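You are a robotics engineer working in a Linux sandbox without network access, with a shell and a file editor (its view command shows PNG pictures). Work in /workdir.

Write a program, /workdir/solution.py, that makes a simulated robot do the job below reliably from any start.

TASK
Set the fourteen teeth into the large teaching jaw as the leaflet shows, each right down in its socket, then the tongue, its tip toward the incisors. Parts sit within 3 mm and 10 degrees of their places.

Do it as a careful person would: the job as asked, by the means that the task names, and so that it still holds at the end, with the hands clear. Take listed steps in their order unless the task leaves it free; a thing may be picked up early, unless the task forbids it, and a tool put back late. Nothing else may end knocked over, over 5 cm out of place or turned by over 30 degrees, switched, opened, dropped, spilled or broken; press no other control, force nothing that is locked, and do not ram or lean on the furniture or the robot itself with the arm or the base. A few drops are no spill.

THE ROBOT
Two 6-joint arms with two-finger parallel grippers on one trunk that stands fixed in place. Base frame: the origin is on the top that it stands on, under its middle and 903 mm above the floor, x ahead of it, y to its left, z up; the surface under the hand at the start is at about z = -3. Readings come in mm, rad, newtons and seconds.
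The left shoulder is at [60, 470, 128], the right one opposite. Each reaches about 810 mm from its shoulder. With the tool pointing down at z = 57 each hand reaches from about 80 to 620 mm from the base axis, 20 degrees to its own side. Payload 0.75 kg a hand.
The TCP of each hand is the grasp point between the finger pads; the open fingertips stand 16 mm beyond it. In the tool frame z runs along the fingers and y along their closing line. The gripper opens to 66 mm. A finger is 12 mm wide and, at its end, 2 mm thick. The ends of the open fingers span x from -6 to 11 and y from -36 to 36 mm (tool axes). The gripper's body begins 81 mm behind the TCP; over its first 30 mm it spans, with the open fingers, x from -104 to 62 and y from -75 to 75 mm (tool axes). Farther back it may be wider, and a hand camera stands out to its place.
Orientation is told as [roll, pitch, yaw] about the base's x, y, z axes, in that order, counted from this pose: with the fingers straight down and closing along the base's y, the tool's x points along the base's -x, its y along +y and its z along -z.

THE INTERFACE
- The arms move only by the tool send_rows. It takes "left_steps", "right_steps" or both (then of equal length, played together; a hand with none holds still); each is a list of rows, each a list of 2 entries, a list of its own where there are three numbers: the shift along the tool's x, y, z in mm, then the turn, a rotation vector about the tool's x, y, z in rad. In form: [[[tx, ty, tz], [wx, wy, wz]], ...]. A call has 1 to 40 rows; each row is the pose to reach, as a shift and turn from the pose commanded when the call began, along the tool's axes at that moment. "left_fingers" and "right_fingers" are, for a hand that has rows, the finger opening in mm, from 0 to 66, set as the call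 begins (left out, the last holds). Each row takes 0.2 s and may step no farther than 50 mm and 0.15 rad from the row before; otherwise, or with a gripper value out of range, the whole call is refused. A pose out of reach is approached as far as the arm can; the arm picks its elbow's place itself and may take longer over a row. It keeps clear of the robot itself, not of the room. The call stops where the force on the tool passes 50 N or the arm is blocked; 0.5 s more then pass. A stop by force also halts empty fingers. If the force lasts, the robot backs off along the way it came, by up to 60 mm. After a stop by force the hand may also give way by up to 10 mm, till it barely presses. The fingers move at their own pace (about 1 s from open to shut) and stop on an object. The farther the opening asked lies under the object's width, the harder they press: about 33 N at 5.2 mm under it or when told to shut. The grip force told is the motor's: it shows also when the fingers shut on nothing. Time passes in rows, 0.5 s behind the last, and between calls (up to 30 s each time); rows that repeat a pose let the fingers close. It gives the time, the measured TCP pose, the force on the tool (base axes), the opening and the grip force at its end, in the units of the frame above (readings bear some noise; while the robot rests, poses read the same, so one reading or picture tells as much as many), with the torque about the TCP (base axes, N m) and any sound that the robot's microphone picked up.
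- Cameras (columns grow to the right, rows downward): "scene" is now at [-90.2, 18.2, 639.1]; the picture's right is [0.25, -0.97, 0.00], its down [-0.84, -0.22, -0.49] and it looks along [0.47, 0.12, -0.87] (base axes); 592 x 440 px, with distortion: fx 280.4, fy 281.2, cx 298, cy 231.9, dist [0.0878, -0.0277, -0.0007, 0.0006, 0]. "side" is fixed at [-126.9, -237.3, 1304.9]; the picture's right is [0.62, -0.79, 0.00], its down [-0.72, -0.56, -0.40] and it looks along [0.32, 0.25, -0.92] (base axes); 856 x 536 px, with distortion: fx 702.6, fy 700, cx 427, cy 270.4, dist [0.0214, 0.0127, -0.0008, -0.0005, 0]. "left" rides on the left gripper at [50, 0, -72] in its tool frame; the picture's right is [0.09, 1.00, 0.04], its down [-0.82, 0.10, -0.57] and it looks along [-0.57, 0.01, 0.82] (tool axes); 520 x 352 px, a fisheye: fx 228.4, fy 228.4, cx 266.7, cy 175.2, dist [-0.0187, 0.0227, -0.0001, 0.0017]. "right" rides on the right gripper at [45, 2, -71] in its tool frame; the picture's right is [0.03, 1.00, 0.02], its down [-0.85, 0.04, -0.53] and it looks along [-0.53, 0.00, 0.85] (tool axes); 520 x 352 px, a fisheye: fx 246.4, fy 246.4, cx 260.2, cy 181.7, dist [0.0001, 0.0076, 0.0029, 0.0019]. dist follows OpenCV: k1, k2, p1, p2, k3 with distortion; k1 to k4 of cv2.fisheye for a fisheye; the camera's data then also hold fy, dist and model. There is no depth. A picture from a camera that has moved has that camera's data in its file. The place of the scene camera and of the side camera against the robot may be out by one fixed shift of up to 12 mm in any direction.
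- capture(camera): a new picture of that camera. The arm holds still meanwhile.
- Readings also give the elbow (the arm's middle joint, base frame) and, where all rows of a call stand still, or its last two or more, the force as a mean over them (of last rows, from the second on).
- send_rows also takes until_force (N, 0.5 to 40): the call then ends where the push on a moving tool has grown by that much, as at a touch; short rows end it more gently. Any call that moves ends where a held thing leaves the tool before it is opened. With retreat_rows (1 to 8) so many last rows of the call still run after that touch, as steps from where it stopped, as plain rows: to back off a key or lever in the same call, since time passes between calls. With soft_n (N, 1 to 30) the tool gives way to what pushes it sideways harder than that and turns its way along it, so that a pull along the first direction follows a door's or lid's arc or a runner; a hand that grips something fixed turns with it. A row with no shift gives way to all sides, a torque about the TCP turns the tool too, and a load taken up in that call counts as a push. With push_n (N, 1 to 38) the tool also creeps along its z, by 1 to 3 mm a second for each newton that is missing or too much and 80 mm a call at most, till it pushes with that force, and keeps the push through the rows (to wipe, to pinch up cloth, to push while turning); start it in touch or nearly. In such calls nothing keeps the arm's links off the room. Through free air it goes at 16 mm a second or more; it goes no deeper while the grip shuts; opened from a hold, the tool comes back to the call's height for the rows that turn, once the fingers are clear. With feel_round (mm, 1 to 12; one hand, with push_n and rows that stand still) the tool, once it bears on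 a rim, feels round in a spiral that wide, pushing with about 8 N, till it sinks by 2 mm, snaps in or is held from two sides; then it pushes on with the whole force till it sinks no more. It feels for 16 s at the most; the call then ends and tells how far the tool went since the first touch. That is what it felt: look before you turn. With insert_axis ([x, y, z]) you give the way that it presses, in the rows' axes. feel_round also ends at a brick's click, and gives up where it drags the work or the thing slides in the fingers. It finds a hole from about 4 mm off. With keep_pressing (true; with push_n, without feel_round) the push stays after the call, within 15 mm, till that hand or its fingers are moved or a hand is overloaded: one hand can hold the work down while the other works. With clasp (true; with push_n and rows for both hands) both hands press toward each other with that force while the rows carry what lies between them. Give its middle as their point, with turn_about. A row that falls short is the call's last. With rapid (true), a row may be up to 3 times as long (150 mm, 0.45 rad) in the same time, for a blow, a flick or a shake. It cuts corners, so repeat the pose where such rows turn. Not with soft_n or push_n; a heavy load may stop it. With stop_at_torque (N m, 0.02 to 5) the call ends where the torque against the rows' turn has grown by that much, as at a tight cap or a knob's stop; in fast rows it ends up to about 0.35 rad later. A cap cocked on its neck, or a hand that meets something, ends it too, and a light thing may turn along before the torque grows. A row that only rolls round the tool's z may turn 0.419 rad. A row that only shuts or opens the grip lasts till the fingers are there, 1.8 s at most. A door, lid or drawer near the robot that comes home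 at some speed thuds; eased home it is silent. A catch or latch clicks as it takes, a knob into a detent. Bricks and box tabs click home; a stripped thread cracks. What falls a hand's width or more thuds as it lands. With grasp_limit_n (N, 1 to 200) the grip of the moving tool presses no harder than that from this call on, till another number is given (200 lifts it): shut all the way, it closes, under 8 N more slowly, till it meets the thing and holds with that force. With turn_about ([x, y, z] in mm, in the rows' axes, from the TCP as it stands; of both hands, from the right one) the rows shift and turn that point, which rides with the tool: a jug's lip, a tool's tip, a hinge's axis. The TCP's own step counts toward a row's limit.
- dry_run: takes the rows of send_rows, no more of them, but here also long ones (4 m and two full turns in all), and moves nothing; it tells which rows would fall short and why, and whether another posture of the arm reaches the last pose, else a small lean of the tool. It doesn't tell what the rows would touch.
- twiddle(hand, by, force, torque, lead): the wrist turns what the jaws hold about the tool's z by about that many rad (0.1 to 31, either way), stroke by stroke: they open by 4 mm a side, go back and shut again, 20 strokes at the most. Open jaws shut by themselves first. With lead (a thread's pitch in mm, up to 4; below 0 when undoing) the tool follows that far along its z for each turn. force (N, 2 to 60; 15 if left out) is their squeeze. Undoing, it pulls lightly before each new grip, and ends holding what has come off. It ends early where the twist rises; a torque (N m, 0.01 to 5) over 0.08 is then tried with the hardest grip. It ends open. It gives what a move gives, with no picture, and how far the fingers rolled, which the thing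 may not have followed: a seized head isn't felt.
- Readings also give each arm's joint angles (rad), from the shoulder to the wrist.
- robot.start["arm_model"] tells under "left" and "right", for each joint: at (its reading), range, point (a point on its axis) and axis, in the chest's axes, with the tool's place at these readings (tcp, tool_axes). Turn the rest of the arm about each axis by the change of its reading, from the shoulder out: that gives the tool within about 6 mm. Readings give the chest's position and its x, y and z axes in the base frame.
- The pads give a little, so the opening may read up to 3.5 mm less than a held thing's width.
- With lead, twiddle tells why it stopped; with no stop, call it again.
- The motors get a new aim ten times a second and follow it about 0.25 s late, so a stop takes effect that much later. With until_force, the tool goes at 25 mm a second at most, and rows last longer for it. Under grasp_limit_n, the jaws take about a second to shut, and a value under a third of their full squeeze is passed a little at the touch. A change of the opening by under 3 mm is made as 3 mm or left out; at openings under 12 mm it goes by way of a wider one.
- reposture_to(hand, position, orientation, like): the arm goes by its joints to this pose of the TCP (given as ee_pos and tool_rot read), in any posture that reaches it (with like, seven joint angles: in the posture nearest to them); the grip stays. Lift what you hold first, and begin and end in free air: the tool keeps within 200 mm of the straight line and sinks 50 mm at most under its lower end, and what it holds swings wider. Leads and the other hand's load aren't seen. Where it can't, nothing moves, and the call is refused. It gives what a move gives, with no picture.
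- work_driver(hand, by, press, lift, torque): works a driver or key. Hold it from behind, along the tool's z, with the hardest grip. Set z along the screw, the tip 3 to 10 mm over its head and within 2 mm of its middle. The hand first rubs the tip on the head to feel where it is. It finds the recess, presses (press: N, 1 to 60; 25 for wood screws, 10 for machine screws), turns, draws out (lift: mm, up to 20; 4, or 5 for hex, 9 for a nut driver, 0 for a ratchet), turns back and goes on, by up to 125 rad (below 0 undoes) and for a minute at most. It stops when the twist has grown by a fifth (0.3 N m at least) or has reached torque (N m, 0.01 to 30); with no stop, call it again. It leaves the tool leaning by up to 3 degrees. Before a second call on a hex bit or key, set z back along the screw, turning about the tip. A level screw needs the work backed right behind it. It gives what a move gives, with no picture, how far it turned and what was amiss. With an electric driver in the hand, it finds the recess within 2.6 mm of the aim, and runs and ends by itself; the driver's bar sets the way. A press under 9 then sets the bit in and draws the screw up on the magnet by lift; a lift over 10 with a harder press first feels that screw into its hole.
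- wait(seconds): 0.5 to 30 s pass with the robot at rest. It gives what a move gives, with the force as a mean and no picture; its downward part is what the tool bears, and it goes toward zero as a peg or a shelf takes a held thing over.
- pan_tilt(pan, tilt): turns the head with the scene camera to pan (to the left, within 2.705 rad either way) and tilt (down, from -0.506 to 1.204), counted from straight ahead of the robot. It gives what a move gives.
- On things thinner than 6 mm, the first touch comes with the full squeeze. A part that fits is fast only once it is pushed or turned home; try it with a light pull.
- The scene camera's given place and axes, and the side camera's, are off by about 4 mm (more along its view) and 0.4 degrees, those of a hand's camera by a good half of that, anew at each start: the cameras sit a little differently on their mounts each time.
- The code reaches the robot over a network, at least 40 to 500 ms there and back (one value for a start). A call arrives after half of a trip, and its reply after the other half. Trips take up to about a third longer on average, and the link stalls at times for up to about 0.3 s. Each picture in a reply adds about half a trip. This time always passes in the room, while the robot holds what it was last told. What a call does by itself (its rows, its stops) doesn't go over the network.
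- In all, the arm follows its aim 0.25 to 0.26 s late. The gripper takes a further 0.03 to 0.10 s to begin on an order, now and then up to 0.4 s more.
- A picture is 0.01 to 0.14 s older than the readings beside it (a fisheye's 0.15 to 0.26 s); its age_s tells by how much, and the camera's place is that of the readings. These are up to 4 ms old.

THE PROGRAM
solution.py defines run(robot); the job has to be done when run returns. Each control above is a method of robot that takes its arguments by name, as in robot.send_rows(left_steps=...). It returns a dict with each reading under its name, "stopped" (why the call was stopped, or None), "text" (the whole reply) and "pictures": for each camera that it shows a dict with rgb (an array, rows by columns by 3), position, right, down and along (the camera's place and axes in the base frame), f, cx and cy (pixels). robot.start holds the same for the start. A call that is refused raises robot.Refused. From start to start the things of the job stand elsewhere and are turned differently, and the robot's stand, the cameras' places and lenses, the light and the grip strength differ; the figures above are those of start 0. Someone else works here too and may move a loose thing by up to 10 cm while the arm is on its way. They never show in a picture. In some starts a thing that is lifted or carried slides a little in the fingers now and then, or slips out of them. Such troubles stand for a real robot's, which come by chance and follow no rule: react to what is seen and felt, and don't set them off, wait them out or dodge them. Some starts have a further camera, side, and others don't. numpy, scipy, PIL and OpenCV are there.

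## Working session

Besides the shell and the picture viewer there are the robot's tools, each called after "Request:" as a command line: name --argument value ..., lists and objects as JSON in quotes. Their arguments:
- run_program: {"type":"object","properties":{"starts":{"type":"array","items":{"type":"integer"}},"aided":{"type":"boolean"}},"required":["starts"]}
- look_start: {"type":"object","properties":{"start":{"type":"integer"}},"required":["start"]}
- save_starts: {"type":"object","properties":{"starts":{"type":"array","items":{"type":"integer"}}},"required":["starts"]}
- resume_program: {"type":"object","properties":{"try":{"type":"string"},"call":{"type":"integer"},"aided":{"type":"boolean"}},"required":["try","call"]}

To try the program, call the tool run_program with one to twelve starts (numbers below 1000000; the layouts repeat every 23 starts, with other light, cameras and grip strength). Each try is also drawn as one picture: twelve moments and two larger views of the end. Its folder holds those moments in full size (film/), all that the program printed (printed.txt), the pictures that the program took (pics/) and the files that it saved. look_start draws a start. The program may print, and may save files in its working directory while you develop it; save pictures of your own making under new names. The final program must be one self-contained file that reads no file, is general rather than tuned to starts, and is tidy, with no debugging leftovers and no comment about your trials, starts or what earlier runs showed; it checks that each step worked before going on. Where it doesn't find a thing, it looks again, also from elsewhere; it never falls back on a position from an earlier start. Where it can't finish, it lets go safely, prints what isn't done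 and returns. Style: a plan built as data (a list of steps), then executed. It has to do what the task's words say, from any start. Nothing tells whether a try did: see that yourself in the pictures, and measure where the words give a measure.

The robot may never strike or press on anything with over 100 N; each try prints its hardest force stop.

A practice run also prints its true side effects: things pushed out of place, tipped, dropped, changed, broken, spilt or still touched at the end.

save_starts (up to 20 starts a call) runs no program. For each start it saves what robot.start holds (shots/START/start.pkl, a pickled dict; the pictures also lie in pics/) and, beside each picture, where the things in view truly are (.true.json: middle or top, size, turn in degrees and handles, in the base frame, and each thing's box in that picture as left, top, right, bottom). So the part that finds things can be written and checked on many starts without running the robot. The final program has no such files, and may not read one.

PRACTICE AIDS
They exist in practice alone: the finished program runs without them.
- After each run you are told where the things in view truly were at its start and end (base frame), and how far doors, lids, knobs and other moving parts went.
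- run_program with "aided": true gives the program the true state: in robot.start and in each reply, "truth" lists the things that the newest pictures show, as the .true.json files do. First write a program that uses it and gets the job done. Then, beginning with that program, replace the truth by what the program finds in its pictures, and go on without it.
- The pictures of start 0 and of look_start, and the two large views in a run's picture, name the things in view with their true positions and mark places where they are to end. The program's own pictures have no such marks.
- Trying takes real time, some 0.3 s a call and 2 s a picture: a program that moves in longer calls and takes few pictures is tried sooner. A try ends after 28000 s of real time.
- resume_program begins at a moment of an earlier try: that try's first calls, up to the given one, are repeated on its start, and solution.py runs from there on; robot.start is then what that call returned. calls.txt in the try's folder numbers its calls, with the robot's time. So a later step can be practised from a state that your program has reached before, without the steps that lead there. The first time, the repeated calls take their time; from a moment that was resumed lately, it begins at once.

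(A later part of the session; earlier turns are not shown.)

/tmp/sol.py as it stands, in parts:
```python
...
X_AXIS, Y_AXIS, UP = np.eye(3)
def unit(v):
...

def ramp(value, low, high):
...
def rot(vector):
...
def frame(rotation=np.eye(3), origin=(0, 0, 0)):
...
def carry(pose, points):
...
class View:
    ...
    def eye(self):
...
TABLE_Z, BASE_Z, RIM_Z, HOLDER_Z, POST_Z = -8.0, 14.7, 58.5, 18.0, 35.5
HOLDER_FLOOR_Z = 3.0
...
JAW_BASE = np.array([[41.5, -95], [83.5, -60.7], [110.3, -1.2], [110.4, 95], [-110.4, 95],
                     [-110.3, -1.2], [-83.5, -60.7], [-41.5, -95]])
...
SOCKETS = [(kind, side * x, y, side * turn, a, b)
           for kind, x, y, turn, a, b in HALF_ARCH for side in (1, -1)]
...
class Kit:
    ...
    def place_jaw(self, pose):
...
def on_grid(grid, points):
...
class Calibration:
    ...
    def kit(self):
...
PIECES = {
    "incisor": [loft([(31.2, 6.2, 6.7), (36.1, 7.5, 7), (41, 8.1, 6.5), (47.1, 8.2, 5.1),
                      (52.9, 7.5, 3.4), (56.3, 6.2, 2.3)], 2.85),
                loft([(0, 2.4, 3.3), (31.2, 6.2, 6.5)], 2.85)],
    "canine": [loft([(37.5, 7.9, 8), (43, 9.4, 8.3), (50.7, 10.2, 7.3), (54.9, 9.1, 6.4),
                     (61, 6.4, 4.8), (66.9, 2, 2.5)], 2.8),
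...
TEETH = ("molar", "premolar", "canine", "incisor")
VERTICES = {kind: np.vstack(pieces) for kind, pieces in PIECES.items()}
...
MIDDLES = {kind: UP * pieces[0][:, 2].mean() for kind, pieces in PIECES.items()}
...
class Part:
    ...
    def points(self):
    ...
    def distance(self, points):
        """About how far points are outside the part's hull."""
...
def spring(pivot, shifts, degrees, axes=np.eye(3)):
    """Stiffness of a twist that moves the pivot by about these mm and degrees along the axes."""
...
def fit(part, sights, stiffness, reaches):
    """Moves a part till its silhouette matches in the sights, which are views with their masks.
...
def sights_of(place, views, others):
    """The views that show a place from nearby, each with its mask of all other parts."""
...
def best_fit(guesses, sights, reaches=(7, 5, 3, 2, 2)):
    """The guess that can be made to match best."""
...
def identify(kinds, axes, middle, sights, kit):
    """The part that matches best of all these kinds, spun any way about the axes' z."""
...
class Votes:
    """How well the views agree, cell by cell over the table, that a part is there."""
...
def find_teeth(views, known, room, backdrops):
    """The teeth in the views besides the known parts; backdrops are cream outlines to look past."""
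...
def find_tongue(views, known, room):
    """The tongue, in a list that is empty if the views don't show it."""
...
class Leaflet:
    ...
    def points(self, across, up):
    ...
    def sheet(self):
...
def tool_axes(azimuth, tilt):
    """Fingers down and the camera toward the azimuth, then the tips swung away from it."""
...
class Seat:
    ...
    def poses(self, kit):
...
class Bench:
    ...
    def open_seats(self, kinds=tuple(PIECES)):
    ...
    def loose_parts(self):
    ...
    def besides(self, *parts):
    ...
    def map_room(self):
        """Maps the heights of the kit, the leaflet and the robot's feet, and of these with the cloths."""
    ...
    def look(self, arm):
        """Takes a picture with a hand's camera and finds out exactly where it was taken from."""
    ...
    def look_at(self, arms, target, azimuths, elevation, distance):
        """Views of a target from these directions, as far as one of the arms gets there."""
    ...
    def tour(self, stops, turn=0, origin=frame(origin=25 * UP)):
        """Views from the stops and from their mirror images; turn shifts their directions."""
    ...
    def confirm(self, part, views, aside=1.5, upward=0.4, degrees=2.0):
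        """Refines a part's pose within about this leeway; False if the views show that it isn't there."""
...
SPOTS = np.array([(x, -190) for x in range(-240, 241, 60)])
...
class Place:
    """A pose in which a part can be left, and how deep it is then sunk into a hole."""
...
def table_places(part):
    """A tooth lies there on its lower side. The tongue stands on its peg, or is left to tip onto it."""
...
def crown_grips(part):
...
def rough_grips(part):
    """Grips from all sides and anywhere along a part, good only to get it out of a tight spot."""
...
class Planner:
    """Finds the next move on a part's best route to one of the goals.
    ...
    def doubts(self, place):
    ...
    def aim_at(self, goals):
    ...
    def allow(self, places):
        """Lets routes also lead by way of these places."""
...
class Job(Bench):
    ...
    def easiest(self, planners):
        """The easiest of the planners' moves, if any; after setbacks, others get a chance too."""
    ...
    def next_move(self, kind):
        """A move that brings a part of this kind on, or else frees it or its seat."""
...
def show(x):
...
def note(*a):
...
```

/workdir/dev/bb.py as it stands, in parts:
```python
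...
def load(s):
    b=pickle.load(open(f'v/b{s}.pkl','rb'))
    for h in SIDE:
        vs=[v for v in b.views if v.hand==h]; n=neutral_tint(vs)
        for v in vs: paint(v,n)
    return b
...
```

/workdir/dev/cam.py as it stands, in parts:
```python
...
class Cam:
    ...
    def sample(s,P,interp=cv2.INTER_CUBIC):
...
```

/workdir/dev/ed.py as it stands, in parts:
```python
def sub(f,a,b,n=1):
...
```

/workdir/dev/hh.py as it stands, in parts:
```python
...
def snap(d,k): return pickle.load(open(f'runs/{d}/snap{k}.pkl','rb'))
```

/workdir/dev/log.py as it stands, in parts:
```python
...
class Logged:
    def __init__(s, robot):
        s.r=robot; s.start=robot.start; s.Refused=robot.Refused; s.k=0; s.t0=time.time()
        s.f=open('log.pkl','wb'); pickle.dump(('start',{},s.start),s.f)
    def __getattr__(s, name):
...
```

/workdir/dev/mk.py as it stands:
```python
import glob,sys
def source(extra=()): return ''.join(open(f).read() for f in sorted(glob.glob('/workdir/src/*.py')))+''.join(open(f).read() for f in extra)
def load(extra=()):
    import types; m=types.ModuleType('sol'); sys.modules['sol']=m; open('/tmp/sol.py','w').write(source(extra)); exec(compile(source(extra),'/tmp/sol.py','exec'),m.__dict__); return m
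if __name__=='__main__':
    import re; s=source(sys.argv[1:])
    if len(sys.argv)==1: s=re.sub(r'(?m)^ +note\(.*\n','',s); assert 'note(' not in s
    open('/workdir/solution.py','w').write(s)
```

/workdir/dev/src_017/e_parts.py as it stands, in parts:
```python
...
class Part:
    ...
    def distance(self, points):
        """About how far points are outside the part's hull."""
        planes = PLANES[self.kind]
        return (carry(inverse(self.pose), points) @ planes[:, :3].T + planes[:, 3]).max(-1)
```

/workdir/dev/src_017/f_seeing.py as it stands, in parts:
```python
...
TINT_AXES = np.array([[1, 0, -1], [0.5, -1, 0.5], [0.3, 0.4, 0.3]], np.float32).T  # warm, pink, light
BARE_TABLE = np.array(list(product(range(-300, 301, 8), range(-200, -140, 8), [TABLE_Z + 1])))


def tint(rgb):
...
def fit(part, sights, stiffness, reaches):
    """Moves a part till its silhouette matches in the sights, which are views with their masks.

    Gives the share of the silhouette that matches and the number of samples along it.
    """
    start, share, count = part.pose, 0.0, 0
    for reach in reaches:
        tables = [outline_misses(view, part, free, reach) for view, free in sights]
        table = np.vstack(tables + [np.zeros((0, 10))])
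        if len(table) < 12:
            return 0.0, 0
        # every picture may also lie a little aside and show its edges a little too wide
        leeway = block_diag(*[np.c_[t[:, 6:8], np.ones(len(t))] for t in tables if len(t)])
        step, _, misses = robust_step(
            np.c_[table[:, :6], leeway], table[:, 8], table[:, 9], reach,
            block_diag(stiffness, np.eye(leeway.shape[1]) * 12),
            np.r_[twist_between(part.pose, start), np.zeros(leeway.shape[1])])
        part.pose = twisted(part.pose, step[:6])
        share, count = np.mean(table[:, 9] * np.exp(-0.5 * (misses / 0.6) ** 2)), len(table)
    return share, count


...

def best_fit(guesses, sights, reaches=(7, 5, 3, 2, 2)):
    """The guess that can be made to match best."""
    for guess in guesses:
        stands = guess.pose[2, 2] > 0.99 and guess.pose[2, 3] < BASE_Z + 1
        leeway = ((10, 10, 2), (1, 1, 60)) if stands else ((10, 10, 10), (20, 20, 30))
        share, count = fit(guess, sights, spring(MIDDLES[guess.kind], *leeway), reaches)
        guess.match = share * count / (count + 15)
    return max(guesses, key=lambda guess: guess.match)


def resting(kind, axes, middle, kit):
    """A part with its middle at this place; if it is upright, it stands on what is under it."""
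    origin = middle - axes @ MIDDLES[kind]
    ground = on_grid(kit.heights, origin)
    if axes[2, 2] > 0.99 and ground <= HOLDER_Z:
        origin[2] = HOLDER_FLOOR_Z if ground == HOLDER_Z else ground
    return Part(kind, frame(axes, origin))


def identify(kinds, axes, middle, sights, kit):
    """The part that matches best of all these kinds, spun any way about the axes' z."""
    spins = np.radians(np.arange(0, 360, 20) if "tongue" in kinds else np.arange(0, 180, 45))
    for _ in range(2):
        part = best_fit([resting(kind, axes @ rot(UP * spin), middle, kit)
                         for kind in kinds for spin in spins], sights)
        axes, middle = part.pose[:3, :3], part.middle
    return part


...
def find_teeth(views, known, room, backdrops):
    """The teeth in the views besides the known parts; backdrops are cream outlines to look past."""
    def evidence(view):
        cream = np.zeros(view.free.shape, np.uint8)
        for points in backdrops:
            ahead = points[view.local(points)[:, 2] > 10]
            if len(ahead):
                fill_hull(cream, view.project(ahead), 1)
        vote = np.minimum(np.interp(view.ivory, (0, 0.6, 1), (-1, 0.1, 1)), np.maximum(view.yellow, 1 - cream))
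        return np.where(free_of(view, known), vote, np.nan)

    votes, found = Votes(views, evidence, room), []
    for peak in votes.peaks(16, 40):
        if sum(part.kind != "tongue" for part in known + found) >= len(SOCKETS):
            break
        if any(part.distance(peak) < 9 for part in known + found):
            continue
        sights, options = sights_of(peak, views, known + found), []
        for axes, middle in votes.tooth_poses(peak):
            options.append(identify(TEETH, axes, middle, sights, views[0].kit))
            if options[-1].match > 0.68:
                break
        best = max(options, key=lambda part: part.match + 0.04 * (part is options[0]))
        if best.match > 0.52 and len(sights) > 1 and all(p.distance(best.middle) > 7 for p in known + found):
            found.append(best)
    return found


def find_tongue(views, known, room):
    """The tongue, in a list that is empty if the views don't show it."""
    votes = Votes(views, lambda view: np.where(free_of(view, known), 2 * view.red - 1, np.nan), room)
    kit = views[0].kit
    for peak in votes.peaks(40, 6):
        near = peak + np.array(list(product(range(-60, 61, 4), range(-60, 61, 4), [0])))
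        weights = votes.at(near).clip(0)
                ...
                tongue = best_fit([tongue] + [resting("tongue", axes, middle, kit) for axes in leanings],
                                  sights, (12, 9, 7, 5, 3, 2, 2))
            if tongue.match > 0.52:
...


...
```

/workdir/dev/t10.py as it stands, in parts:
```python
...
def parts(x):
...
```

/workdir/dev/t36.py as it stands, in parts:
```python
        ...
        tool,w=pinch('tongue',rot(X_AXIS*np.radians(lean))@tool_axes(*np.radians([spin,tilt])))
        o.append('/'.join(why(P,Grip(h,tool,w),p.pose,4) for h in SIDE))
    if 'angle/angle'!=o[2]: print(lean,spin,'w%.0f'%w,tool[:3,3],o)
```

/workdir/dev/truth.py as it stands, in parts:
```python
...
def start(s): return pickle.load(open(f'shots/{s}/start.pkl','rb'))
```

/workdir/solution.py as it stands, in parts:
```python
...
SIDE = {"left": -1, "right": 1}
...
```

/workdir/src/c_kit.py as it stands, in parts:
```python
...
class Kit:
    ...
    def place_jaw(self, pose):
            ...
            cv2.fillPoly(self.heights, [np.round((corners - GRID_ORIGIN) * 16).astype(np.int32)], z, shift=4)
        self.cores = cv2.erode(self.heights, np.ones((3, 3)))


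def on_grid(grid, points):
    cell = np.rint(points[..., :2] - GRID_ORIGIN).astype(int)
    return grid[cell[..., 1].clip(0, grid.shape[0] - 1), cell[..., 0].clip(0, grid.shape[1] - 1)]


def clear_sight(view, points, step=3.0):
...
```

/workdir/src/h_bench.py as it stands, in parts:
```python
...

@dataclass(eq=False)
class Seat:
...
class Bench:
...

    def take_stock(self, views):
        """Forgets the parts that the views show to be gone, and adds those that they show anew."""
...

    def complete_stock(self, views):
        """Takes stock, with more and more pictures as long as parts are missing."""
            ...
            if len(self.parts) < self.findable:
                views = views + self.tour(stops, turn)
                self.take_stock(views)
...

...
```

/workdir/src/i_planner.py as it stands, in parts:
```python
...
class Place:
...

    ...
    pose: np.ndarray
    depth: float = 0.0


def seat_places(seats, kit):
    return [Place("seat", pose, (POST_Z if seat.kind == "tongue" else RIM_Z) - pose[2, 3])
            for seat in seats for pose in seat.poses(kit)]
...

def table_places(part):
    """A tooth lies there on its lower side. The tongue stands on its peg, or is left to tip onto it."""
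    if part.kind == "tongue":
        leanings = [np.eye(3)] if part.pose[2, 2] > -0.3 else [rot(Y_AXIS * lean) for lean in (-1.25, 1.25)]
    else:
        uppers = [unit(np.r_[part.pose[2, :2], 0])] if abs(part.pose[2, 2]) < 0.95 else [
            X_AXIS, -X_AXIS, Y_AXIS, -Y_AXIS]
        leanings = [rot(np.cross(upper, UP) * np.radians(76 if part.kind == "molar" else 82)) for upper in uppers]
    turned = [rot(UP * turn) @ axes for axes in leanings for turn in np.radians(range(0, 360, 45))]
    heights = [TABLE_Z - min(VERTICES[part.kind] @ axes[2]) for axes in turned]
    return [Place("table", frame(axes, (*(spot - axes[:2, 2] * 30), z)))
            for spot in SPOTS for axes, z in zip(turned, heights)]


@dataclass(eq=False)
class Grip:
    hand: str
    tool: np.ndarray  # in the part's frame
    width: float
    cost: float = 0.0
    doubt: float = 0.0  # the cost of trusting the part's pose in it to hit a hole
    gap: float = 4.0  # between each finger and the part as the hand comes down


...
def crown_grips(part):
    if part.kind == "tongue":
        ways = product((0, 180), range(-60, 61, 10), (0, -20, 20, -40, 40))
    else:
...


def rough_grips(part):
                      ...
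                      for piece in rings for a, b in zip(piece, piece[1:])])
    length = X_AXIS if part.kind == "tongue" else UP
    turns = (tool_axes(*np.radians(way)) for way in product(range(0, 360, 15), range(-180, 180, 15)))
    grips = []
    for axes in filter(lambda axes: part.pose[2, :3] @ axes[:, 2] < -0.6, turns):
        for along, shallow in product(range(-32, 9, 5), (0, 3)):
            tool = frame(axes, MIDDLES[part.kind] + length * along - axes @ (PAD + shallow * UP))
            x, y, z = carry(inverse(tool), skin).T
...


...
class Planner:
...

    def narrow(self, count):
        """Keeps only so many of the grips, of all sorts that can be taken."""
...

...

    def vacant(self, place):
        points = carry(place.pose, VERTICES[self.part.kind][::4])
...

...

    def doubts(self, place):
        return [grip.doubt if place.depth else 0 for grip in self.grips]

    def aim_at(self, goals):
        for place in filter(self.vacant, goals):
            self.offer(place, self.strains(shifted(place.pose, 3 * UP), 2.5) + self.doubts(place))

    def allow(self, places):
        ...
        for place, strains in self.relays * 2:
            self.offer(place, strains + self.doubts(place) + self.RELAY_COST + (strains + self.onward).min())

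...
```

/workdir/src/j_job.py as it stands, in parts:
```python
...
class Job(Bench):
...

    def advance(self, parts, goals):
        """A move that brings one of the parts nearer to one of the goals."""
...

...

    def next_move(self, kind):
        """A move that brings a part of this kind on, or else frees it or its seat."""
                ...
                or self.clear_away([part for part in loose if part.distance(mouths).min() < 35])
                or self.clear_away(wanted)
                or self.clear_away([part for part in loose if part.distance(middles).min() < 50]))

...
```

```bash
cd /workdir && cp -r src dev/src_018 && cat dev/ed.py && cat > /tmp/e.py <<'E'
import sys; sys.path.insert(0,'dev')
from ed import *
import re
def rep(f,a,b):
    p='src/'+f+'.py'; s=open(p).read(); assert s.count(a)==1,(f,a,s.count(a)); open(p,'w').write(s.replace(a,b))
def span(f,a,b,new):
    p='src/'+f+'.py'; s=open(p).read(); i=s.index(a); k=s.index(b,i+1); open(p,'w').write(s[:i]+new+s[k:])
rep('i_planner','''    depth: float = 0.0


def seat_places''','''    depth: float = 0.0
    cost: float = 0.0


def seat_places''')
span('i_planner','def table_places','@dataclass','''def table_places(part):
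    """A tooth lies there on its lower side, the tongue stands on its peg or leans on an edge.

    At a cost, a part is also left to tip over, or upside down.
    """
    if part.kind == "tongue":
        leanings = [(X_AXIS, 0, 0), (X_AXIS, 51, 0), (X_AXIS, -51, 0),
                    (Y_AXIS, 72, 30), (Y_AXIS, -72, 30), (X_AXIS, 180, 50)]
    else:
        hinges = [X_AXIS, -X_AXIS, Y_AXIS, -Y_AXIS]
        if abs(part.pose[2, 2]) < 0.95:
            hinges = [unit(np.cross(part.pose[2, :3], UP))]
        tilts = [(76 if part.kind == "molar" else 82, 0)] + [(125, 15), (180, 30)] * int(part.pose[2, 2] < -0.3)
        leanings = [(hinge, tilt, cost) for tilt, cost in tilts for hinge in hinges]
    places = []
    for (hinge, tilt, cost), turn in product(leanings, range(0, 360, 45)):
        axes = rot(UP * np.radians(turn)) @ rot(hinge * np.radians(tilt))
        height = TABLE_Z - min(VERTICES[part.kind] @ axes[2])
        places += [Place("table", frame(axes, (*(spot - axes[:2, 2] * 30), height)), cost=cost) for spot in SPOTS]
    return places


''')
rep('i_planner','(0, -20, 20, -40, 40))','(0, -15, 15, -32, 32))')
rep('i_planner','''    length = X_AXIS if part.kind == "tongue" else UP
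    turns = (tool_axes(*np.radians(way)) for way in product(range(0, 360, 15), range(-180, 180, 15)))
''','''    lengthwise = rot(Y_AXIS * np.pi / 2) if part.kind == "tongue" else np.eye(3)
    turns = (lengthwise @ tool_axes(*np.radians(way)) for way in product(range(0, 360, 15), repeat=2))
''')
rep('i_planner','+ length * along','+ lengthwise[:, 2] * along')
span('i_planner','    def narrow','    def vacant','''    def sample(self, count):
        """About so many of the grips in which the part can be taken: of all sorts, but mostly easy ones."""
        order = np.argsort(self.taking)[:np.isfinite(self.taking).sum() + 1]
        return list(self.grips[order[np.unique((np.linspace(0, 1, count) ** 2 * (len(order) - 1)).astype(int))]])

    def offer(self, place, costs):
        """Notes for each grip what it costs to go on by leaving the part at a place."""
        costs = costs + place.cost + [grip.doubt if place.depth else 0 for grip in self.grips]
        self.first[costs < self.onward] = place
        self.onward = np.minimum(costs, self.onward)

''')
span('i_planner','    def doubts','    def aim_at','')
rep('i_planner',', 2.5) + self.doubts(place))',', 2.5))')
rep('i_planner','strains + self.doubts(place) + self','strains + self')
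span('j_job','    def advance','    def next_move','''    def some_rough_grips(self, part):
        return Planner(self, part, rough_grips(part)).sample(80)

    def advance(self, parts, goals, roughly=False):
        """A move that brings one of the parts nearer to one of the goals."""
        planners = [Planner(self, part, crown_grips(part) + (self.some_rough_grips(part) if roughly else []))
                    for part in parts]
        for planner in planners:
            planner.aim_at(goals)
        for relays, good_enough in ((holder_places, 7), (table_places, 22)):
            move = self.easiest(planners)
            if move and move.cost < good_enough:
                return move
            for planner in planners:
                planner.allow(relays(planner.part))
        return self.easiest(planners)

    def clear_away(self, parts):
        """A move that lays one of the parts on the bare table, unless it lies there already."""
        planners = []
        for part in parts:
            laid = np.linalg.norm(SPOTS - carry(part.pose, 30 * UP)[:2], axis=1).min() < 12 and part.pose[2, 2] > 0
            if not laid:
                planners.append(Planner(self, part, self.some_rough_grips(part)))
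                planners[-1].aim_at(table_places(part))
        return self.easiest(planners)

''')
rep('j_job','or self.clear_away(wanted)','or self.advance(wanted, goals, roughly=True)')

# seeing
rep('c_kit','''        self.cores = cv2.erode(self.heights, np.ones((3, 3)))
''','''        self.cores = cv2.erode(self.heights, np.ones((3, 3)))
        self.floors = np.where(self.heights == HOLDER_Z, HOLDER_FLOOR_Z, self.heights.clip(max=BASE_Z))

    def sinkage(self, points):
        """How deep the points reach into table, mat or the jaw's base."""
        return min((on_grid(self.floors, points + (*aside, 0)) - points[:, 2]).max()
                   for aside in product((-2, 0, 2), repeat=2))
''')
rep('f_seeing','np.zeros(leeway.shape[1])])','np.tile((0, 0, BLOOM), leeway.shape[1] // 3)])')
rep('f_seeing','''[TABLE_Z + 1])))
''','''[TABLE_Z + 1])))
BLOOM = 0.2  # by so many pixels a bright part usually looks too wide
''')
rep('f_seeing','def best_fit(guesses, sights, reaches','def best_fit(guesses, sights, kit, reaches')
rep('f_seeing','''"""The guess that can be made to match best."""''','''"""The guess that can be made to match best without sinking into the kit."""''')
rep('f_seeing','guess.match = share * count / (count + 15)','guess.match = share * count / (count + 15) - 0.15 * ramp(kit.sinkage(guess.points()), 2, 6)')
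rep('f_seeing','''    ground = on_grid(kit.heights, origin)
    if axes[2, 2] > 0.99 and ground <= HOLDER_Z:
        origin[2] = HOLDER_FLOOR_Z if ground == HOLDER_Z else ground
''','''    if axes[2, 2] > 0.99 and on_grid(kit.heights, origin) <= HOLDER_Z:
        origin[2] = on_grid(kit.floors, origin)
''')
rep('f_seeing','for spin in spins], sights)','for spin in spins], sights, kit)')
rep('f_seeing','sights, (12, 9, 7, 5, 3, 2, 2))','sights, kit, (12, 9, 7, 5, 3, 2, 2))')
rep('f_seeing','''    votes, found = Votes(views, evidence, room), []
''','''    votes, found = Votes(views, evidence, room), []
    kinds = [kind for kind in TEETH if lacking(kind, known) > 0]
''')
rep('f_seeing','''sum(part.kind != "tongue" for part in known + found) >= len(SOCKETS)''','''sum(lacking(kind, known + found) for kind in TEETH) <= 0''')
rep('f_seeing','identify(TEETH, axes','identify(kinds, axes')
rep('e_parts','''planes[:, 3]).max(-1)
''','''planes[:, 3]).max(-1)


def lacking(kind, parts):
    """How many more of a kind the set has than are among these parts."""
    return {"canine": 2, "tongue": 1}.get(kind, 4) - sum(part.kind == kind for part in parts)
''')
span('h_bench','    def take_stock','    def complete_stock','''    def discover(self, views):
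        """Adds the missing parts that the views show, in their seats or elsewhere."""
        for seat in self.open_seats():
            part = Part(seat.kind, seat.poses(self.kit)[0])
            if lacking(part.kind, self.parts) > 0 and all(other.distance(part.middle) > 2 for other in self.parts):
                share, count = fit(part, sights_of(part.middle, views, self.parts),
                                   spring(MIDDLES[part.kind], 0.5, 2), (3, 2, 2))
                if share > 0.55 and count > 30:
                    self.parts.append(part)
        if lacking("tongue", self.parts):
            self.parts += find_tongue(views, self.parts, self.solid)
        if sum(lacking(kind, self.parts) for kind in TEETH) > 0:
            jaw_base = carry(self.kit.jaw, [[*corner * 1.02, z] for corner in JAW_BASE for z in (0, BASE_Z)])
            self.parts += find_teeth(views, self.parts, self.solid, [self.leaflet.sheet(), jaw_base])
        self.map_room()
        note("stock", len(views), len(self.parts), *self.parts)

    def take_stock(self, views):
        """Forgets the parts that are gone and adds those seen anew, doubtful ones after a closer look."""
        known = [part for part in self.parts if self.confirm(part, views)]
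        self.parts = list(known)
        self.discover(views)
        doubtful = [part for part in self.loose_parts()
                    if part not in known and part.match < 0.62 or lacking(part.kind, self.parts) < 0]
        for part in doubtful:
            views += self.look_at(self.arms.values(), part.middle, (-90, 20, 160), 50, 180)
        if doubtful:
            self.parts = self.besides(*doubtful)
            self.discover(views)

''')
rep('h_bench','views = views + self.tour(stops, turn)','views += self.tour(stops, turn)')
E
python3 /tmp/e.py && head -8 /tmp/e.py | tail -4 > dev/ed2.py && python3 dev/mk.py && export OMP_NUM_THREADS=1 && cat > dev/t37.py <<'E'
from hh import *
from t22 import dry
for a in sys.argv[1:]:
    d,k=a.split(':'); j,V=snap('018_start'+d,int(k)); j.kit.place_jaw(j.kit.jaw); j.setbacks=0; t=time.time()
    p=j.loose_parts()[-1]; print(a,show(p))
    for _ in range(5):
        m=j.next_move(p.kind)
        if not m: break
        tool=m.part.pose@m.grip.tool; m.part.pose=m.place.pose
        print('  ',m.grip.hand,m.grip.doubt,'w%.0f'%m.grip.width,'tool z',tool[:3,2],m.place.sort,show(m.part),'cost %.0f'%m.cost,'%.0fs'%(time.time()-t),flush=True)
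E
(python3 dev/t37.py 16:691 22:608 20:606 > /tmp/a.txt 2>&1 &  python3 dev/t37.py 17:596 13:659 > /tmp/b.txt 2>&1; wait); cat /tmp/a.txt /tmp/b.txt
```

```text
def sub(f,a,b,n=1):
    s=open(f).read(); assert a in s,(f,a); open(f,'w').write(s.replace(a,b) if n==0 else s.replace(a,b,n))
def between(f,a,b,new):
    s=open(f).read(); i=s.index(a); j=s.index(b,i) if b else len(s); open(f,'w').write(s[:i]+new+s[j:])
16:691 Part(kind='tongue', pose=array([[   0.9,   -0.2,   -0.3,  175.1],
       [   0.4,    0.6,    0.7, -181.2],
       [  -0. ,   -0.8,    0.6,   -5.6],
       [   0. ,    0. ,    0. ,    1. ]]), match=np.float64(0.7187502441282544))
   right inf w50 tool z [ 0.4 -0.2 -0.9] table Part(kind='tongue', pose=array([[  -0.7,    0.7,    0. ,  120. ],
       [  -0.7,   -0.7,    0. , -190. ],
       [   0. ,    0. ,    1. ,   -8. ],
       [   0. ,    0. ,    0. ,    1. ]]), match=np.float64(0.7187502441282544)) cost 12 39s
   right 0 w53 tool z [-0.1 -0.1 -1. ] seat Part(kind='tongue', pose=array([[ 0. ,  1. ,  0. ,  0. ],
       [-1. ,  0. ,  0. , 38.4],
       [ 0. ,  0. ,  1. , 17.7],
       [ 0. ,  0. ,  0. ,  1. ]]), match=np.float64(0.7187502441282544)) cost 3 39s
22:608 Part(kind='tongue', pose=array([[  0.7,   0.5,  -0.6, 212.1],
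       [ -0.7,   0.4,  -0.5,  62.1],
       [ -0. ,   0.8,   0.6,   2.5],
       [  0. ,   0. ,   0. ,   1. ]]), match=np.float64(0.7598416608964955))
   right inf w42 tool z [ 0.1  0.1 -1. ] table Part(kind='tongue', pose=array([[   0.7,   -0.7,    0. ,  180. ],
       [   0.7,    0.7,    0. , -190. ],
       [   0. ,    0. ,    1. ,   -8. ],
       [   0. ,    0. ,    0. ,    1. ]]), match=np.float64(0.7598416608964955)) cost 15 37s
   right 0 w53 tool z [-0.1 -0.1 -1. ] seat Part(kind='tongue', pose=array([[ 0. ,  1. ,  0. ,  0. ],
       [-1. ,  0. ,  0. , 38.4],
       [ 0. ,  0. ,  1. , 17.7],
       [ 0. ,  0. ,  0. ,  1. ]]), match=np.float64(0.7598416608964955)) cost 3 37s
20:606 Part(kind='molar', pose=array([[  -1. ,    0.1,   -0. , -229.1],
       [   0.1,    1. ,    0. ,  117.3],
       [   0. ,   -0. ,   -1. ,   50.4],
       [   0. ,    0. ,    0. ,    1. ]]), match=np.float64(0.789378992923682))
   left inf w16 tool z [ 0.7 -0.1 -0.7] table Part(kind='molar', pose=array([[   0.6,   -0. ,    0.8, -264.6],
       [  -0. ,   -1. ,   -0. , -190. ],
       [   0.8,    0. ,   -0.6,   30.3],
       [   0. ,    0. ,    0. ,    1. ]]), match=np.float64(0.789378992923682)) cost 39 50s
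   left 0 w29 tool z [-0.6 -0.  -0.8] table Part(kind='molar', pose=array([[  -0.2,   -0. ,    1. , -209.1],
       [   0. ,   -1. ,   -0. , -190. ],
       [   1. ,    0. ,    0.2,   -2.2],
       [   0. ,    0. ,    0. ,    1. ]]), match=np.float64(0.789378992923682)) cost 14 56s
   left 0 w29 tool z [-0.6 -0.  -0.8] seat Part(kind='molar', pose=array([[  0.2,   1. ,   0. , -75.6],
       [ -1. ,   0.2,   0. ,  17.6],
       [  0. ,   0. ,   1. ,  28.7],
       [  0. ,   0. ,   0. ,   1. ]]), match=np.float64(0.789378992923682)) cost 5 56s
17:596 Part(kind='tongue', pose=array([[ -0. ,  -0.8,  -0.6, 143.8],
       [ -1. ,  -0.1,   0.1,   0.7],
       [ -0.1,   0.6,  -0.8,  45. ],
       [  0. ,   0. ,   0. ,   1. ]]), match=np.float64(0.7287753027443328))
   right inf w53 tool z [-0.6 -0.1 -0.8] table Part(kind='tongue', pose=array([[  -0. ,   -1. ,   -0. ,  120. ],
       [  -1. ,    0. ,    0. , -190. ],
       [   0. ,    0. ,   -1. ,   37.7],
       [   0. ,    0. ,    0. ,    1. ]]), match=np.float64(0.7287753027443328)) cost 60 37s
   right inf w52 tool z [-0.2 -0.5 -0.8] table Part(kind='tongue', pose=array([[  -0.3,   -0. ,   -1. , -151.5],
       [   0. ,   -1. ,    0. , -190. ],
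       [  -1. ,    0. ,    0.3,   32.8],
       [   0. ,    0. ,    0. ,    1. ]]), match=np.float64(0.7287753027443328)) cost 52 73s
   left 0 w53 tool z [ 0.9 -0.  -0.5] table Part(kind='tongue', pose=array([[   0.7,    0.7,    0. ,    0. ],
       [  -0.7,    0.7,    0. , -190. ],
       [   0. ,    0. ,    1. ,   -8. ],
       [   0. ,    0. ,    0. ,    1. ]]), match=np.float64(0.7287753027443328)) cost 9 91s
   right 0 w53 tool z [-0.1  0.1 -1. ] seat Part(kind='tongue', pose=array([[ 0. ,  1. ,  0. ,  0. ],
       [-1. ,  0. ,  0. , 38.4],
       [ 0. ,  0. ,  1. , 17.7],
       [ 0. ,  0. ,  0. ,  1. ]]), match=np.float64(0.7287753027443328)) cost 3 91s
13:659 Part(kind='tongue', pose=array([[  0. ,   1. ,   0. ,  -3.9],
       [  0.7,  -0. ,   0.7, 138.6],
       [  0.7,   0. ,  -0.7,  51.3],
       [  0. ,   0. ,   0. ,   1. ]]), match=np.float64(0.7199944464759294))
   right inf w51 tool z [ 0.   0.5 -0.9] table Part(kind='tongue', pose=array([[   0. ,    1. ,    0. ,  120. ],
       [   1. ,   -0. ,   -0. , -190. ],
       [   0. ,    0. ,   -1. ,   37.7],
       [   0. ,    0. ,    0. ,    1. ]]), match=np.float64(0.7199944464759294)) cost 54 40s
   right inf w52 tool z [-0.2  0.5 -0.8] table Part(kind='tongue', pose=array([[   0.2,   -0.7,    0.7,  159.8],
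       [   0.2,    0.7,    0.7, -210.2],
       [  -1. ,    0. ,    0.3,   32.8],
       [   0. ,    0. ,    0. ,    1. ]]), match=np.float64(0.7199944464759294)) cost 45 72s
   right 0 w53 tool z [-0.6 -0.6 -0.5] seat Part(kind='tongue', pose=array([[ 0. ,  1. ,  0. ,  0. ],
       [-1. ,  0. ,  0. , 38.4],
       [ 0. ,  0. ,  1. , 17.7],
       [ 0. ,  0. ,  0. ,  1. ]]), match=np.float64(0.7199944464759294)) cost 4 73s
```

```bash
cd /workdir && export OMP_NUM_THREADS=1 && cat > dev/t38.py <<'E'
from hh import *
note.f=open('/dev/null','w')
d,k=sys.argv[1],int(sys.argv[2]); j,V=snap(d[5:],k); views=[v for q,v in V.items() if q<k]; j.kit.place_jaw(j.kit.jaw)
old=j.parts; j.parts=[]; t=time.time(); j.discover(views); M=[]
for p in j.parts:
    if p.kind!='tongue':
        s=sights_of(p.middle,views,j.besides(p)); A=p.pose[:3,:3]
        M.append(identify([p.kind],A,p.middle,s,j.kit).match-identify([k for k in TEETH if k!=p.kind],A,p.middle,s,j.kit).match)
print(d[5:],len(j.parts),[lacking(k,j.parts) for k in PIECES],'moved %.1f'%max(min(np.linalg.norm(p.middle-o.middle) for o in old if o.kind==p.kind) for p in j.parts),'match',np.sort([p.match for p in j.parts])[:2].round(2).tolist(),'margin',np.sort(M)[:2].round(2).tolist(),round(time.time()-t))
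E
time timeout 570 xargs -P2 -L1 python3 dev/t38.py < /tmp/l.txt
```

```text
017_start10 15 [0, 0, 0, 0, 0] moved 0.4 match [0.68, 0.69] margin [0.18, 0.25] 32
017_start11 15 [0, 0, 0, 0, 0] moved 0.3 match [0.62, 0.65] margin [0.09, 0.16] 33
017_start14 15 [0, 0, 0, 0, 0] moved 0.4 match [0.73, 0.74] margin [0.22, 0.25] 27
017_start12 15 [0, 0, 0, 0, 0] moved 0.5 match [0.62, 0.66] margin [0.07, 0.19] 39
017_start15 15 [0, 0, 0, 0, 0] moved 0.4 match [0.7, 0.73] margin [0.15, 0.17] 29
017_start18 15 [0, 0, 0, 0, 0] moved 0.3 match [0.7, 0.71] margin [0.19, 0.27] 27
017_start19 15 [0, 0, 0, 0, 0] moved 0.4 match [0.69, 0.74] margin [0.15, 0.16] 24
017_start2 15 [0, 0, 0, 0, 0] moved 0.4 match [0.68, 0.7] margin [0.15, 0.23] 22
017_start4 15 [0, 0, 0, 0, 0] moved 0.4 match [0.72, 0.75] margin [0.2, 0.27] 27
017_start21 14 [1, 0, 0, 0, 0] moved 0.9 match [0.65, 0.75] margin [0.08, 0.19] 57
017_start5 15 [0, 0, 0, 0, 0] moved 0.5 match [0.67, 0.69] margin [0.19, 0.26] 26
017_start8 15 [0, 0, 0, 0, 0] moved 0.3 match [0.7, 0.74] margin [0.1, 0.14] 29
018_start1 15 [0, 0, 0, 0, 0] moved 0.3 match [0.63, 0.73] margin [0.15, 0.22] 26
018_start13 15 [0, 0, 0, 0, 0] moved 0.4 match [0.71, 0.72] margin [0.2, 0.24] 26
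018_start16 15 [0, 0, 0, 0, 0] moved 0.5 match [0.7, 0.7] margin [0.14, 0.15] 27
018_start17 15 [0, 0, 0, 0, 0] moved 0.4 match [0.69, 0.72] margin [0.16, 0.25] 26
018_start20 15 [0, 0, 0, 0, 0] moved 0.4 match [0.73, 0.75] margin [0.21, 0.22] 28
018_start22 15 [0, 0, 0, 0, 0] moved 0.5 match [0.69, 0.71] margin [0.17, 0.18] 26
018_start3 15 [0, 0, 0, 0, 0] moved 81.1 match [0.64, 0.65] margin [0.21, 0.22] 38
018_start6 15 [0, 0, 0, 0, 0] moved 0.4 match [0.69, 0.73] margin [0.21, 0.23] 26
018_start7 15 [0, 0, 0, 0, 0] moved 0.4 match [0.7, 0.71] margin [0.21, 0.26] 25
018_start9 15 [0, 0, 0, 0, 0] moved 0.4 match [0.66, 0.69] margin [0.16, 0.29] 26
real	5m35.497s
user	10m44.027s
sys	0m8.998s
```

```bash
cd /workdir && python3 dev/mk.py dev/log.py && cp solution.py dev/sol_020.py && for s in 22 16 17 13 20 9; do echo $s $(tail -1 runs/018_start$s/calls.txt | cut -c1-60); done
```

```text
22 622 1465.3 s send_rows
16 703 1626.5 s send_rows
17 610 1536.5 s send_rows
13 673 1552.7 s send_rows
20 618 1494.9 s send_rows
9 618 1414.7 s send_rows
```

Request:
resume_program --try "018_start22" --call 622 --aided true

```text
start 22: the program ran to its end; ended at 1465 s after 0 calls; force stops 0; side effects: none; picture: runs/020_start22/film.png
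truly, at the start (base frame, mm): large incisor middle [216.0, 76.0, 27.0], turned 97.0 degrees; large incisor middle [288.0, -220.0, 27.0], turned -80.0 degrees; large canine middle [283.0, 156.0, 33.0], turned 28.0 degrees; large premolar middle [249.0, -366.0, 28.0], turned 39.0 degrees; large premolar middle [459.0, 52.0, 20.0], turned 174.0 degrees; large molar middle [360.0, -241.0, 29.0], turned 105.0 degrees; large molar middle [377.0, 233.0, 25.0], turned 149.0 degrees; large incisor middle [292.0, -337.0, 27.0], turned -109.0 degrees; large incisor middle [321.0, 205.0, 27.0], turned -34.0 degrees; large canine middle [248.0, -250.0, 36.0], turned -166.0 degrees; large premolar middle [208.0, -49.0, 28.0], turned 44.0 degrees; large premolar middle [262.0, -304.0, 28.0], turned 114.0 degrees; large molar middle [447.0, 107.0, 25.0], turned 160.0 degrees; large molar middle [284.0, 99.0, 28.0], turned 88.0 degrees; model tongue middle [441.0, -279.0, 24.0], turned -85.0 degrees; large teaching jaw middle [337.0, -70.0, 28.0], turned -85.0 degrees
truly, at the end (base frame, mm): large incisor middle [278.0, -47.0, 55.0], turned 69.0 degrees; large incisor middle [273.0, -66.0, 55.0], turned -93.0 degrees; large canine middle [287.0, -31.0, 54.0], turned 52.0 degrees; large premolar middle [304.0, -15.0, 53.0], turned 38.0 degrees; large premolar middle [323.0, -3.0, 53.0], turned -152.0 degrees; large molar middle [394.0, -148.0, 54.0], turned 177.0 degrees; large molar middle [361.0, -145.0, 54.0], turned -10.0 degrees; large incisor middle [275.0, -83.0, 55.0], turned 104.0 degrees; large incisor middle [282.0, -101.0, 55.0], turned -61.0 degrees; large canine middle [295.0, -116.0, 54.0], turned 137.0 degrees; large premolar middle [333.0, -138.0, 53.0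], turned 161.0 degrees; large premolar middle [313.0, -129.0, 53.0], turned -30.0 degrees; large molar middle [382.0, 17.0, 54.0], turned -168.0 degrees; large molar middle [349.0, 8.0, 54.0], turned -162.0 degrees; model tongue middle [403.0, -268.0, 16.0], turned -132.0 degrees; rumpled scrub top middle [286.0, 410.0, 34.0], its own corners (two of the hem, then the upper outer ends) [[301.0, 317.0, -6.0], [266.0, 419.0, -8.0], [421.0, 340.0, 2.0], [232.0, 336.0, -8.0]], the middle of its top edge [309.0, 522.0, -5.0], 12% lying open
Traceback (most recent call last):
  File "solution.py", line 2012, in run
    try: main(robot)
         ~~~~^^^^^^^
  File "solution.py", line 1973, in run
    if not step.action(job, *step.kinds):
           ~~~~~~~~~~~^^^^^^^^^^^^^^^^^^
  File "solution.py", line 1377, in find_kit
    mounts[hand] = measure_mount(self.robot.start, self.robot.start["pictures"][hand], hand)
                                                   ~~~~~~~~~~~~~~~~~~~~~~~~~~~~^^^^^^
KeyError: 'left'
real 0 cpu 1
```

Request:
resume_program --try "018_start17" --call 610 --aided true

```text
start 17: the program ran to its end; ended at 1537 s after 0 calls; force stops 0; side effects: none; picture: runs/021_start17/film.png
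truly, at the start (base frame, mm): large incisor middle [270.0, 100.0, 29.0], turned 48.0 degrees; large incisor middle [314.0, -243.0, 32.0], turned -6.0 degrees; large canine middle [313.0, 187.0, 38.0], turned -106.0 degrees; large premolar middle [225.0, -197.0, 30.0], turned 0.0 degrees; large premolar middle [362.0, 127.0, 30.0], turned -40.0 degrees; large molar middle [393.0, -282.0, 27.0], turned 72.0 degrees; large molar middle [477.0, 206.0, 27.0], turned 81.0 degrees; large incisor middle [335.0, -321.0, 29.0], turned -55.0 degrees; large incisor middle [371.0, 207.0, 29.0], turned 50.0 degrees; large canine middle [233.0, -258.0, 35.0], turned 150.0 degrees; large premolar middle [230.0, 244.0, 22.0], turned 162.0 degrees; large premolar middle [240.0, -350.0, 30.0], turned -69.0 degrees; large molar middle [437.0, 146.0, 27.0], turned 80.0 degrees; large molar middle [315.0, 105.0, 30.0], turned 100.0 degrees; model tongue middle [450.0, -285.0, 26.0], turned -89.0 degrees; large teaching jaw middle [358.0, -68.0, 30.0], turned -89.0 degrees
truly, at the end (base frame, mm): large incisor middle [300.0, -42.0, 58.0], turned 66.0 degrees; large incisor middle [295.0, -78.0, 58.0], turned -82.0 degrees; large canine middle [311.0, -25.0, 56.0], turned -126.0 degrees; large premolar middle [330.0, -126.0, 55.0], turned -32.0 degrees; large premolar middle [348.0, 0.0, 55.0], turned 24.0 degrees; large molar middle [378.0, -145.0, 56.0], turned -11.0 degrees; large molar middle [408.0, 17.0, 56.0], turned 7.0 degrees; large incisor middle [301.0, -96.0, 58.0], turned -66.0 degrees; large incisor middle [295.0, -60.0, 58.0], turned 82.0 degrees; large canine middle [312.0, -113.0, 56.0], turned -48.0 degrees; large premolar middle [350.0, -136.0, 55.0], turned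 156.0 degrees; large premolar middle [328.0, -10.0, 55.0], turned 34.0 degrees; large molar middle [375.0, 10.0, 56.0], turned -165.0 degrees; large molar middle [411.0, -151.0, 56.0], turned -7.0 degrees; model tongue middle [363.0, -201.0, 28.0], turned -178.0 degrees; rumpled scrub top middle [336.0, 413.0, 36.0], its own corners (two of the hem, then the upper outer ends) [[346.0, 320.0, -4.0], [317.0, 424.0, -6.0], [466.0, 335.0, 4.0], [277.0, 343.0, -7.0]], the middle of its top edge [366.0, 525.0, -3.0], 12% lying open
Traceback (most recent call last):
  File "solution.py", line 2012, in run
    try: main(robot)
         ~~~~^^^^^^^
  File "solution.py", line 1973, in run
    if not step.action(job, *step.kinds):
           ~~~~~~~~~~~^^^^^^^^^^^^^^^^^^
  File "solution.py", line 1377, in find_kit
    mounts[hand] = measure_mount(self.robot.start, self.robot.start["pictures"][hand], hand)
                                                   ~~~~~~~~~~~~~~~~~~~~~~~~~~~~^^^^^^
KeyError: 'left'
real 0 cpu 1
```

```bash
cd /workdir && python3 - <<'E'
import sys; sys.path.insert(0,'dev')
from ed import *
s=open('dev/log.py').read()
if 'for h in SIDE' not in s:
    sub('dev/log.py',"        s.f=open('log.pkl','wb')","        for h in SIDE:\n            if h not in s.start['pictures']: s.start['pictures'][h]=robot.capture(camera=h)['pictures'][h]\n        s.f=open('log.pkl','wb')")
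E
python3 dev/mk.py dev/log.py && for n in 022 023 024 025 026 027; do cp solution.py dev/sol_$n.py; done; sed -n 5,13p dev/log.py; ls runs | tail -4
```

```text
np.set_printoptions(precision=1, suppress=True, linewidth=200)
class Logged:
    def __init__(s, robot):
        s.r=robot; s.start=robot.start; s.Refused=robot.Refused; s.k=0; s.t0=time.time()
        for h in SIDE:
            if h not in s.start['pictures']: s.start['pictures'][h]=robot.capture(camera=h)['pictures'][h]
        s.f=open('log.pkl','wb'); pickle.dump(('start',{},s.start),s.f)
    def __getattr__(s, name):
        def call(**kw):
019_start30
019_start36
020_start22
021_start17
```

Request:
resume_program --try "018_start22" --call 622 --aided true

```text
start 22: the program ran to its end; ended at 2286 s after 234 calls; force stops 0; side effects: none; picture: runs/022_start22/film.png
truly, at the start (base frame, mm): large incisor middle [216.0, 76.0, 27.0], turned 97.0 degrees; large incisor middle [288.0, -220.0, 27.0], turned -80.0 degrees; large canine middle [283.0, 156.0, 33.0], turned 28.0 degrees; large premolar middle [249.0, -366.0, 28.0], turned 39.0 degrees; large premolar middle [459.0, 52.0, 20.0], turned 174.0 degrees; large molar middle [360.0, -241.0, 29.0], turned 105.0 degrees; large molar middle [377.0, 233.0, 25.0], turned 149.0 degrees; large incisor middle [292.0, -337.0, 27.0], turned -109.0 degrees; large incisor middle [321.0, 205.0, 27.0], turned -34.0 degrees; large canine middle [248.0, -250.0, 36.0], turned -166.0 degrees; large premolar middle [208.0, -49.0, 28.0], turned 44.0 degrees; large premolar middle [262.0, -304.0, 28.0], turned 114.0 degrees; large molar middle [447.0, 107.0, 25.0], turned 160.0 degrees; large molar middle [284.0, 99.0, 28.0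], turned 88.0 degrees; model tongue middle [441.0, -279.0, 24.0], turned -85.0 degrees; large teaching jaw middle [337.0, -70.0, 28.0], turned -85.0 degrees
truly, at the end (base frame, mm): large incisor middle [278.0, -47.0, 55.0], turned 69.0 degrees; large incisor middle [273.0, -66.0, 55.0], turned -93.0 degrees; large canine middle [288.0, -31.0, 54.0], turned 52.0 degrees; large premolar middle [304.0, -14.0, 53.0], turned 38.0 degrees; large premolar middle [323.0, -3.0, 53.0], turned -152.0 degrees; large molar middle [394.0, -148.0, 54.0], turned 177.0 degrees; large molar middle [361.0, -145.0, 54.0], turned -10.0 degrees; large incisor middle [275.0, -83.0, 55.0], turned 104.0 degrees; large incisor middle [282.0, -101.0, 55.0], turned -61.0 degrees; large canine middle [295.0, -116.0, 54.0], turned 137.0 degrees; large premolar middle [333.0, -138.0, 53.0], turned 161.0 degrees; large premolar middle [313.0, -129.0, 53.0], turned -30.0 degrees; large molar middle [382.0, 17.0, 54.0], turned -168.0 degrees; large molar middle [349.0, 8.0, 54.0], turned -162.0 degrees; model tongue middle [374.0, -66.0, 39.0], turned -175.0 degrees; rumpled scrub top middle [286.0, 410.0, 34.0], its own corners (two of the hem, then the upper outer ends) [[301.0, 317.0, -6.0], [266.0, 419.0, -8.0], [421.0, 340.0, 2.0], [232.0, 336.0, -8.0]], the middle of its top edge [309.0, 522.0, -5.0], 12% lying open
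Could not yet set the incisors
real 773 cpu 147
```

Request:
resume_program --try "018_start17" --call 610 --aided true

```text
start 17: the program ran to its end; ended at 2907 s after 424 calls; force stops 0; side effects: none; picture: runs/023_start17/film.png
truly, at the start (base frame, mm): large incisor middle [270.0, 100.0, 29.0], turned 48.0 degrees; large incisor middle [314.0, -243.0, 32.0], turned -6.0 degrees; large canine middle [313.0, 187.0, 38.0], turned -106.0 degrees; large premolar middle [225.0, -197.0, 30.0], turned 0.0 degrees; large premolar middle [362.0, 127.0, 30.0], turned -40.0 degrees; large molar middle [393.0, -282.0, 27.0], turned 72.0 degrees; large molar middle [477.0, 206.0, 27.0], turned 81.0 degrees; large incisor middle [335.0, -321.0, 29.0], turned -55.0 degrees; large incisor middle [371.0, 207.0, 29.0], turned 50.0 degrees; large canine middle [233.0, -258.0, 35.0], turned 150.0 degrees; large premolar middle [230.0, 244.0, 22.0], turned 162.0 degrees; large premolar middle [240.0, -350.0, 30.0], turned -69.0 degrees; large molar middle [437.0, 146.0, 27.0], turned 80.0 degrees; large molar middle [315.0, 105.0, 30.0], turned 100.0 degrees; model tongue middle [450.0, -285.0, 26.0], turned -89.0 degrees; large teaching jaw middle [358.0, -68.0, 30.0], turned -89.0 degrees
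truly, at the end (base frame, mm): large incisor middle [300.0, -42.0, 58.0], turned 66.0 degrees; large incisor middle [295.0, -78.0, 58.0], turned -82.0 degrees; large canine middle [311.0, -26.0, 56.0], turned -126.0 degrees; large premolar middle [330.0, -126.0, 55.0], turned -32.0 degrees; large premolar middle [348.0, 0.0, 55.0], turned 24.0 degrees; large molar middle [377.0, -145.0, 56.0], turned -11.0 degrees; large molar middle [408.0, 16.0, 56.0], turned 7.0 degrees; large incisor middle [301.0, -96.0, 58.0], turned -66.0 degrees; large incisor middle [295.0, -60.0, 58.0], turned 82.0 degrees; large canine middle [312.0, -113.0, 56.0], turned -48.0 degrees; large premolar middle [350.0, -136.0, 55.0], turned 156.0 degrees; large premolar middle [328.0, -10.0, 55.0], turned 34.0 degrees; large molar middle [375.0, 9.0, 56.0], turned -165.0 degrees; large molar middle [411.0, -151.0, 56.0], turned -7.0 degrees; model tongue middle [396.0, -67.0, 42.0], turned -179.0 degrees; rumpled scrub top middle [336.0, 413.0, 36.0], its own corners (two of the hem, then the upper outer ends) [[346.0, 320.0, -4.0], [317.0, 424.0, -6.0], [466.0, 335.0, 4.0], [277.0, 343.0, -7.0]], the middle of its top edge [366.0, 525.0, -3.0], 12% lying open
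real 1301 cpu 252
```

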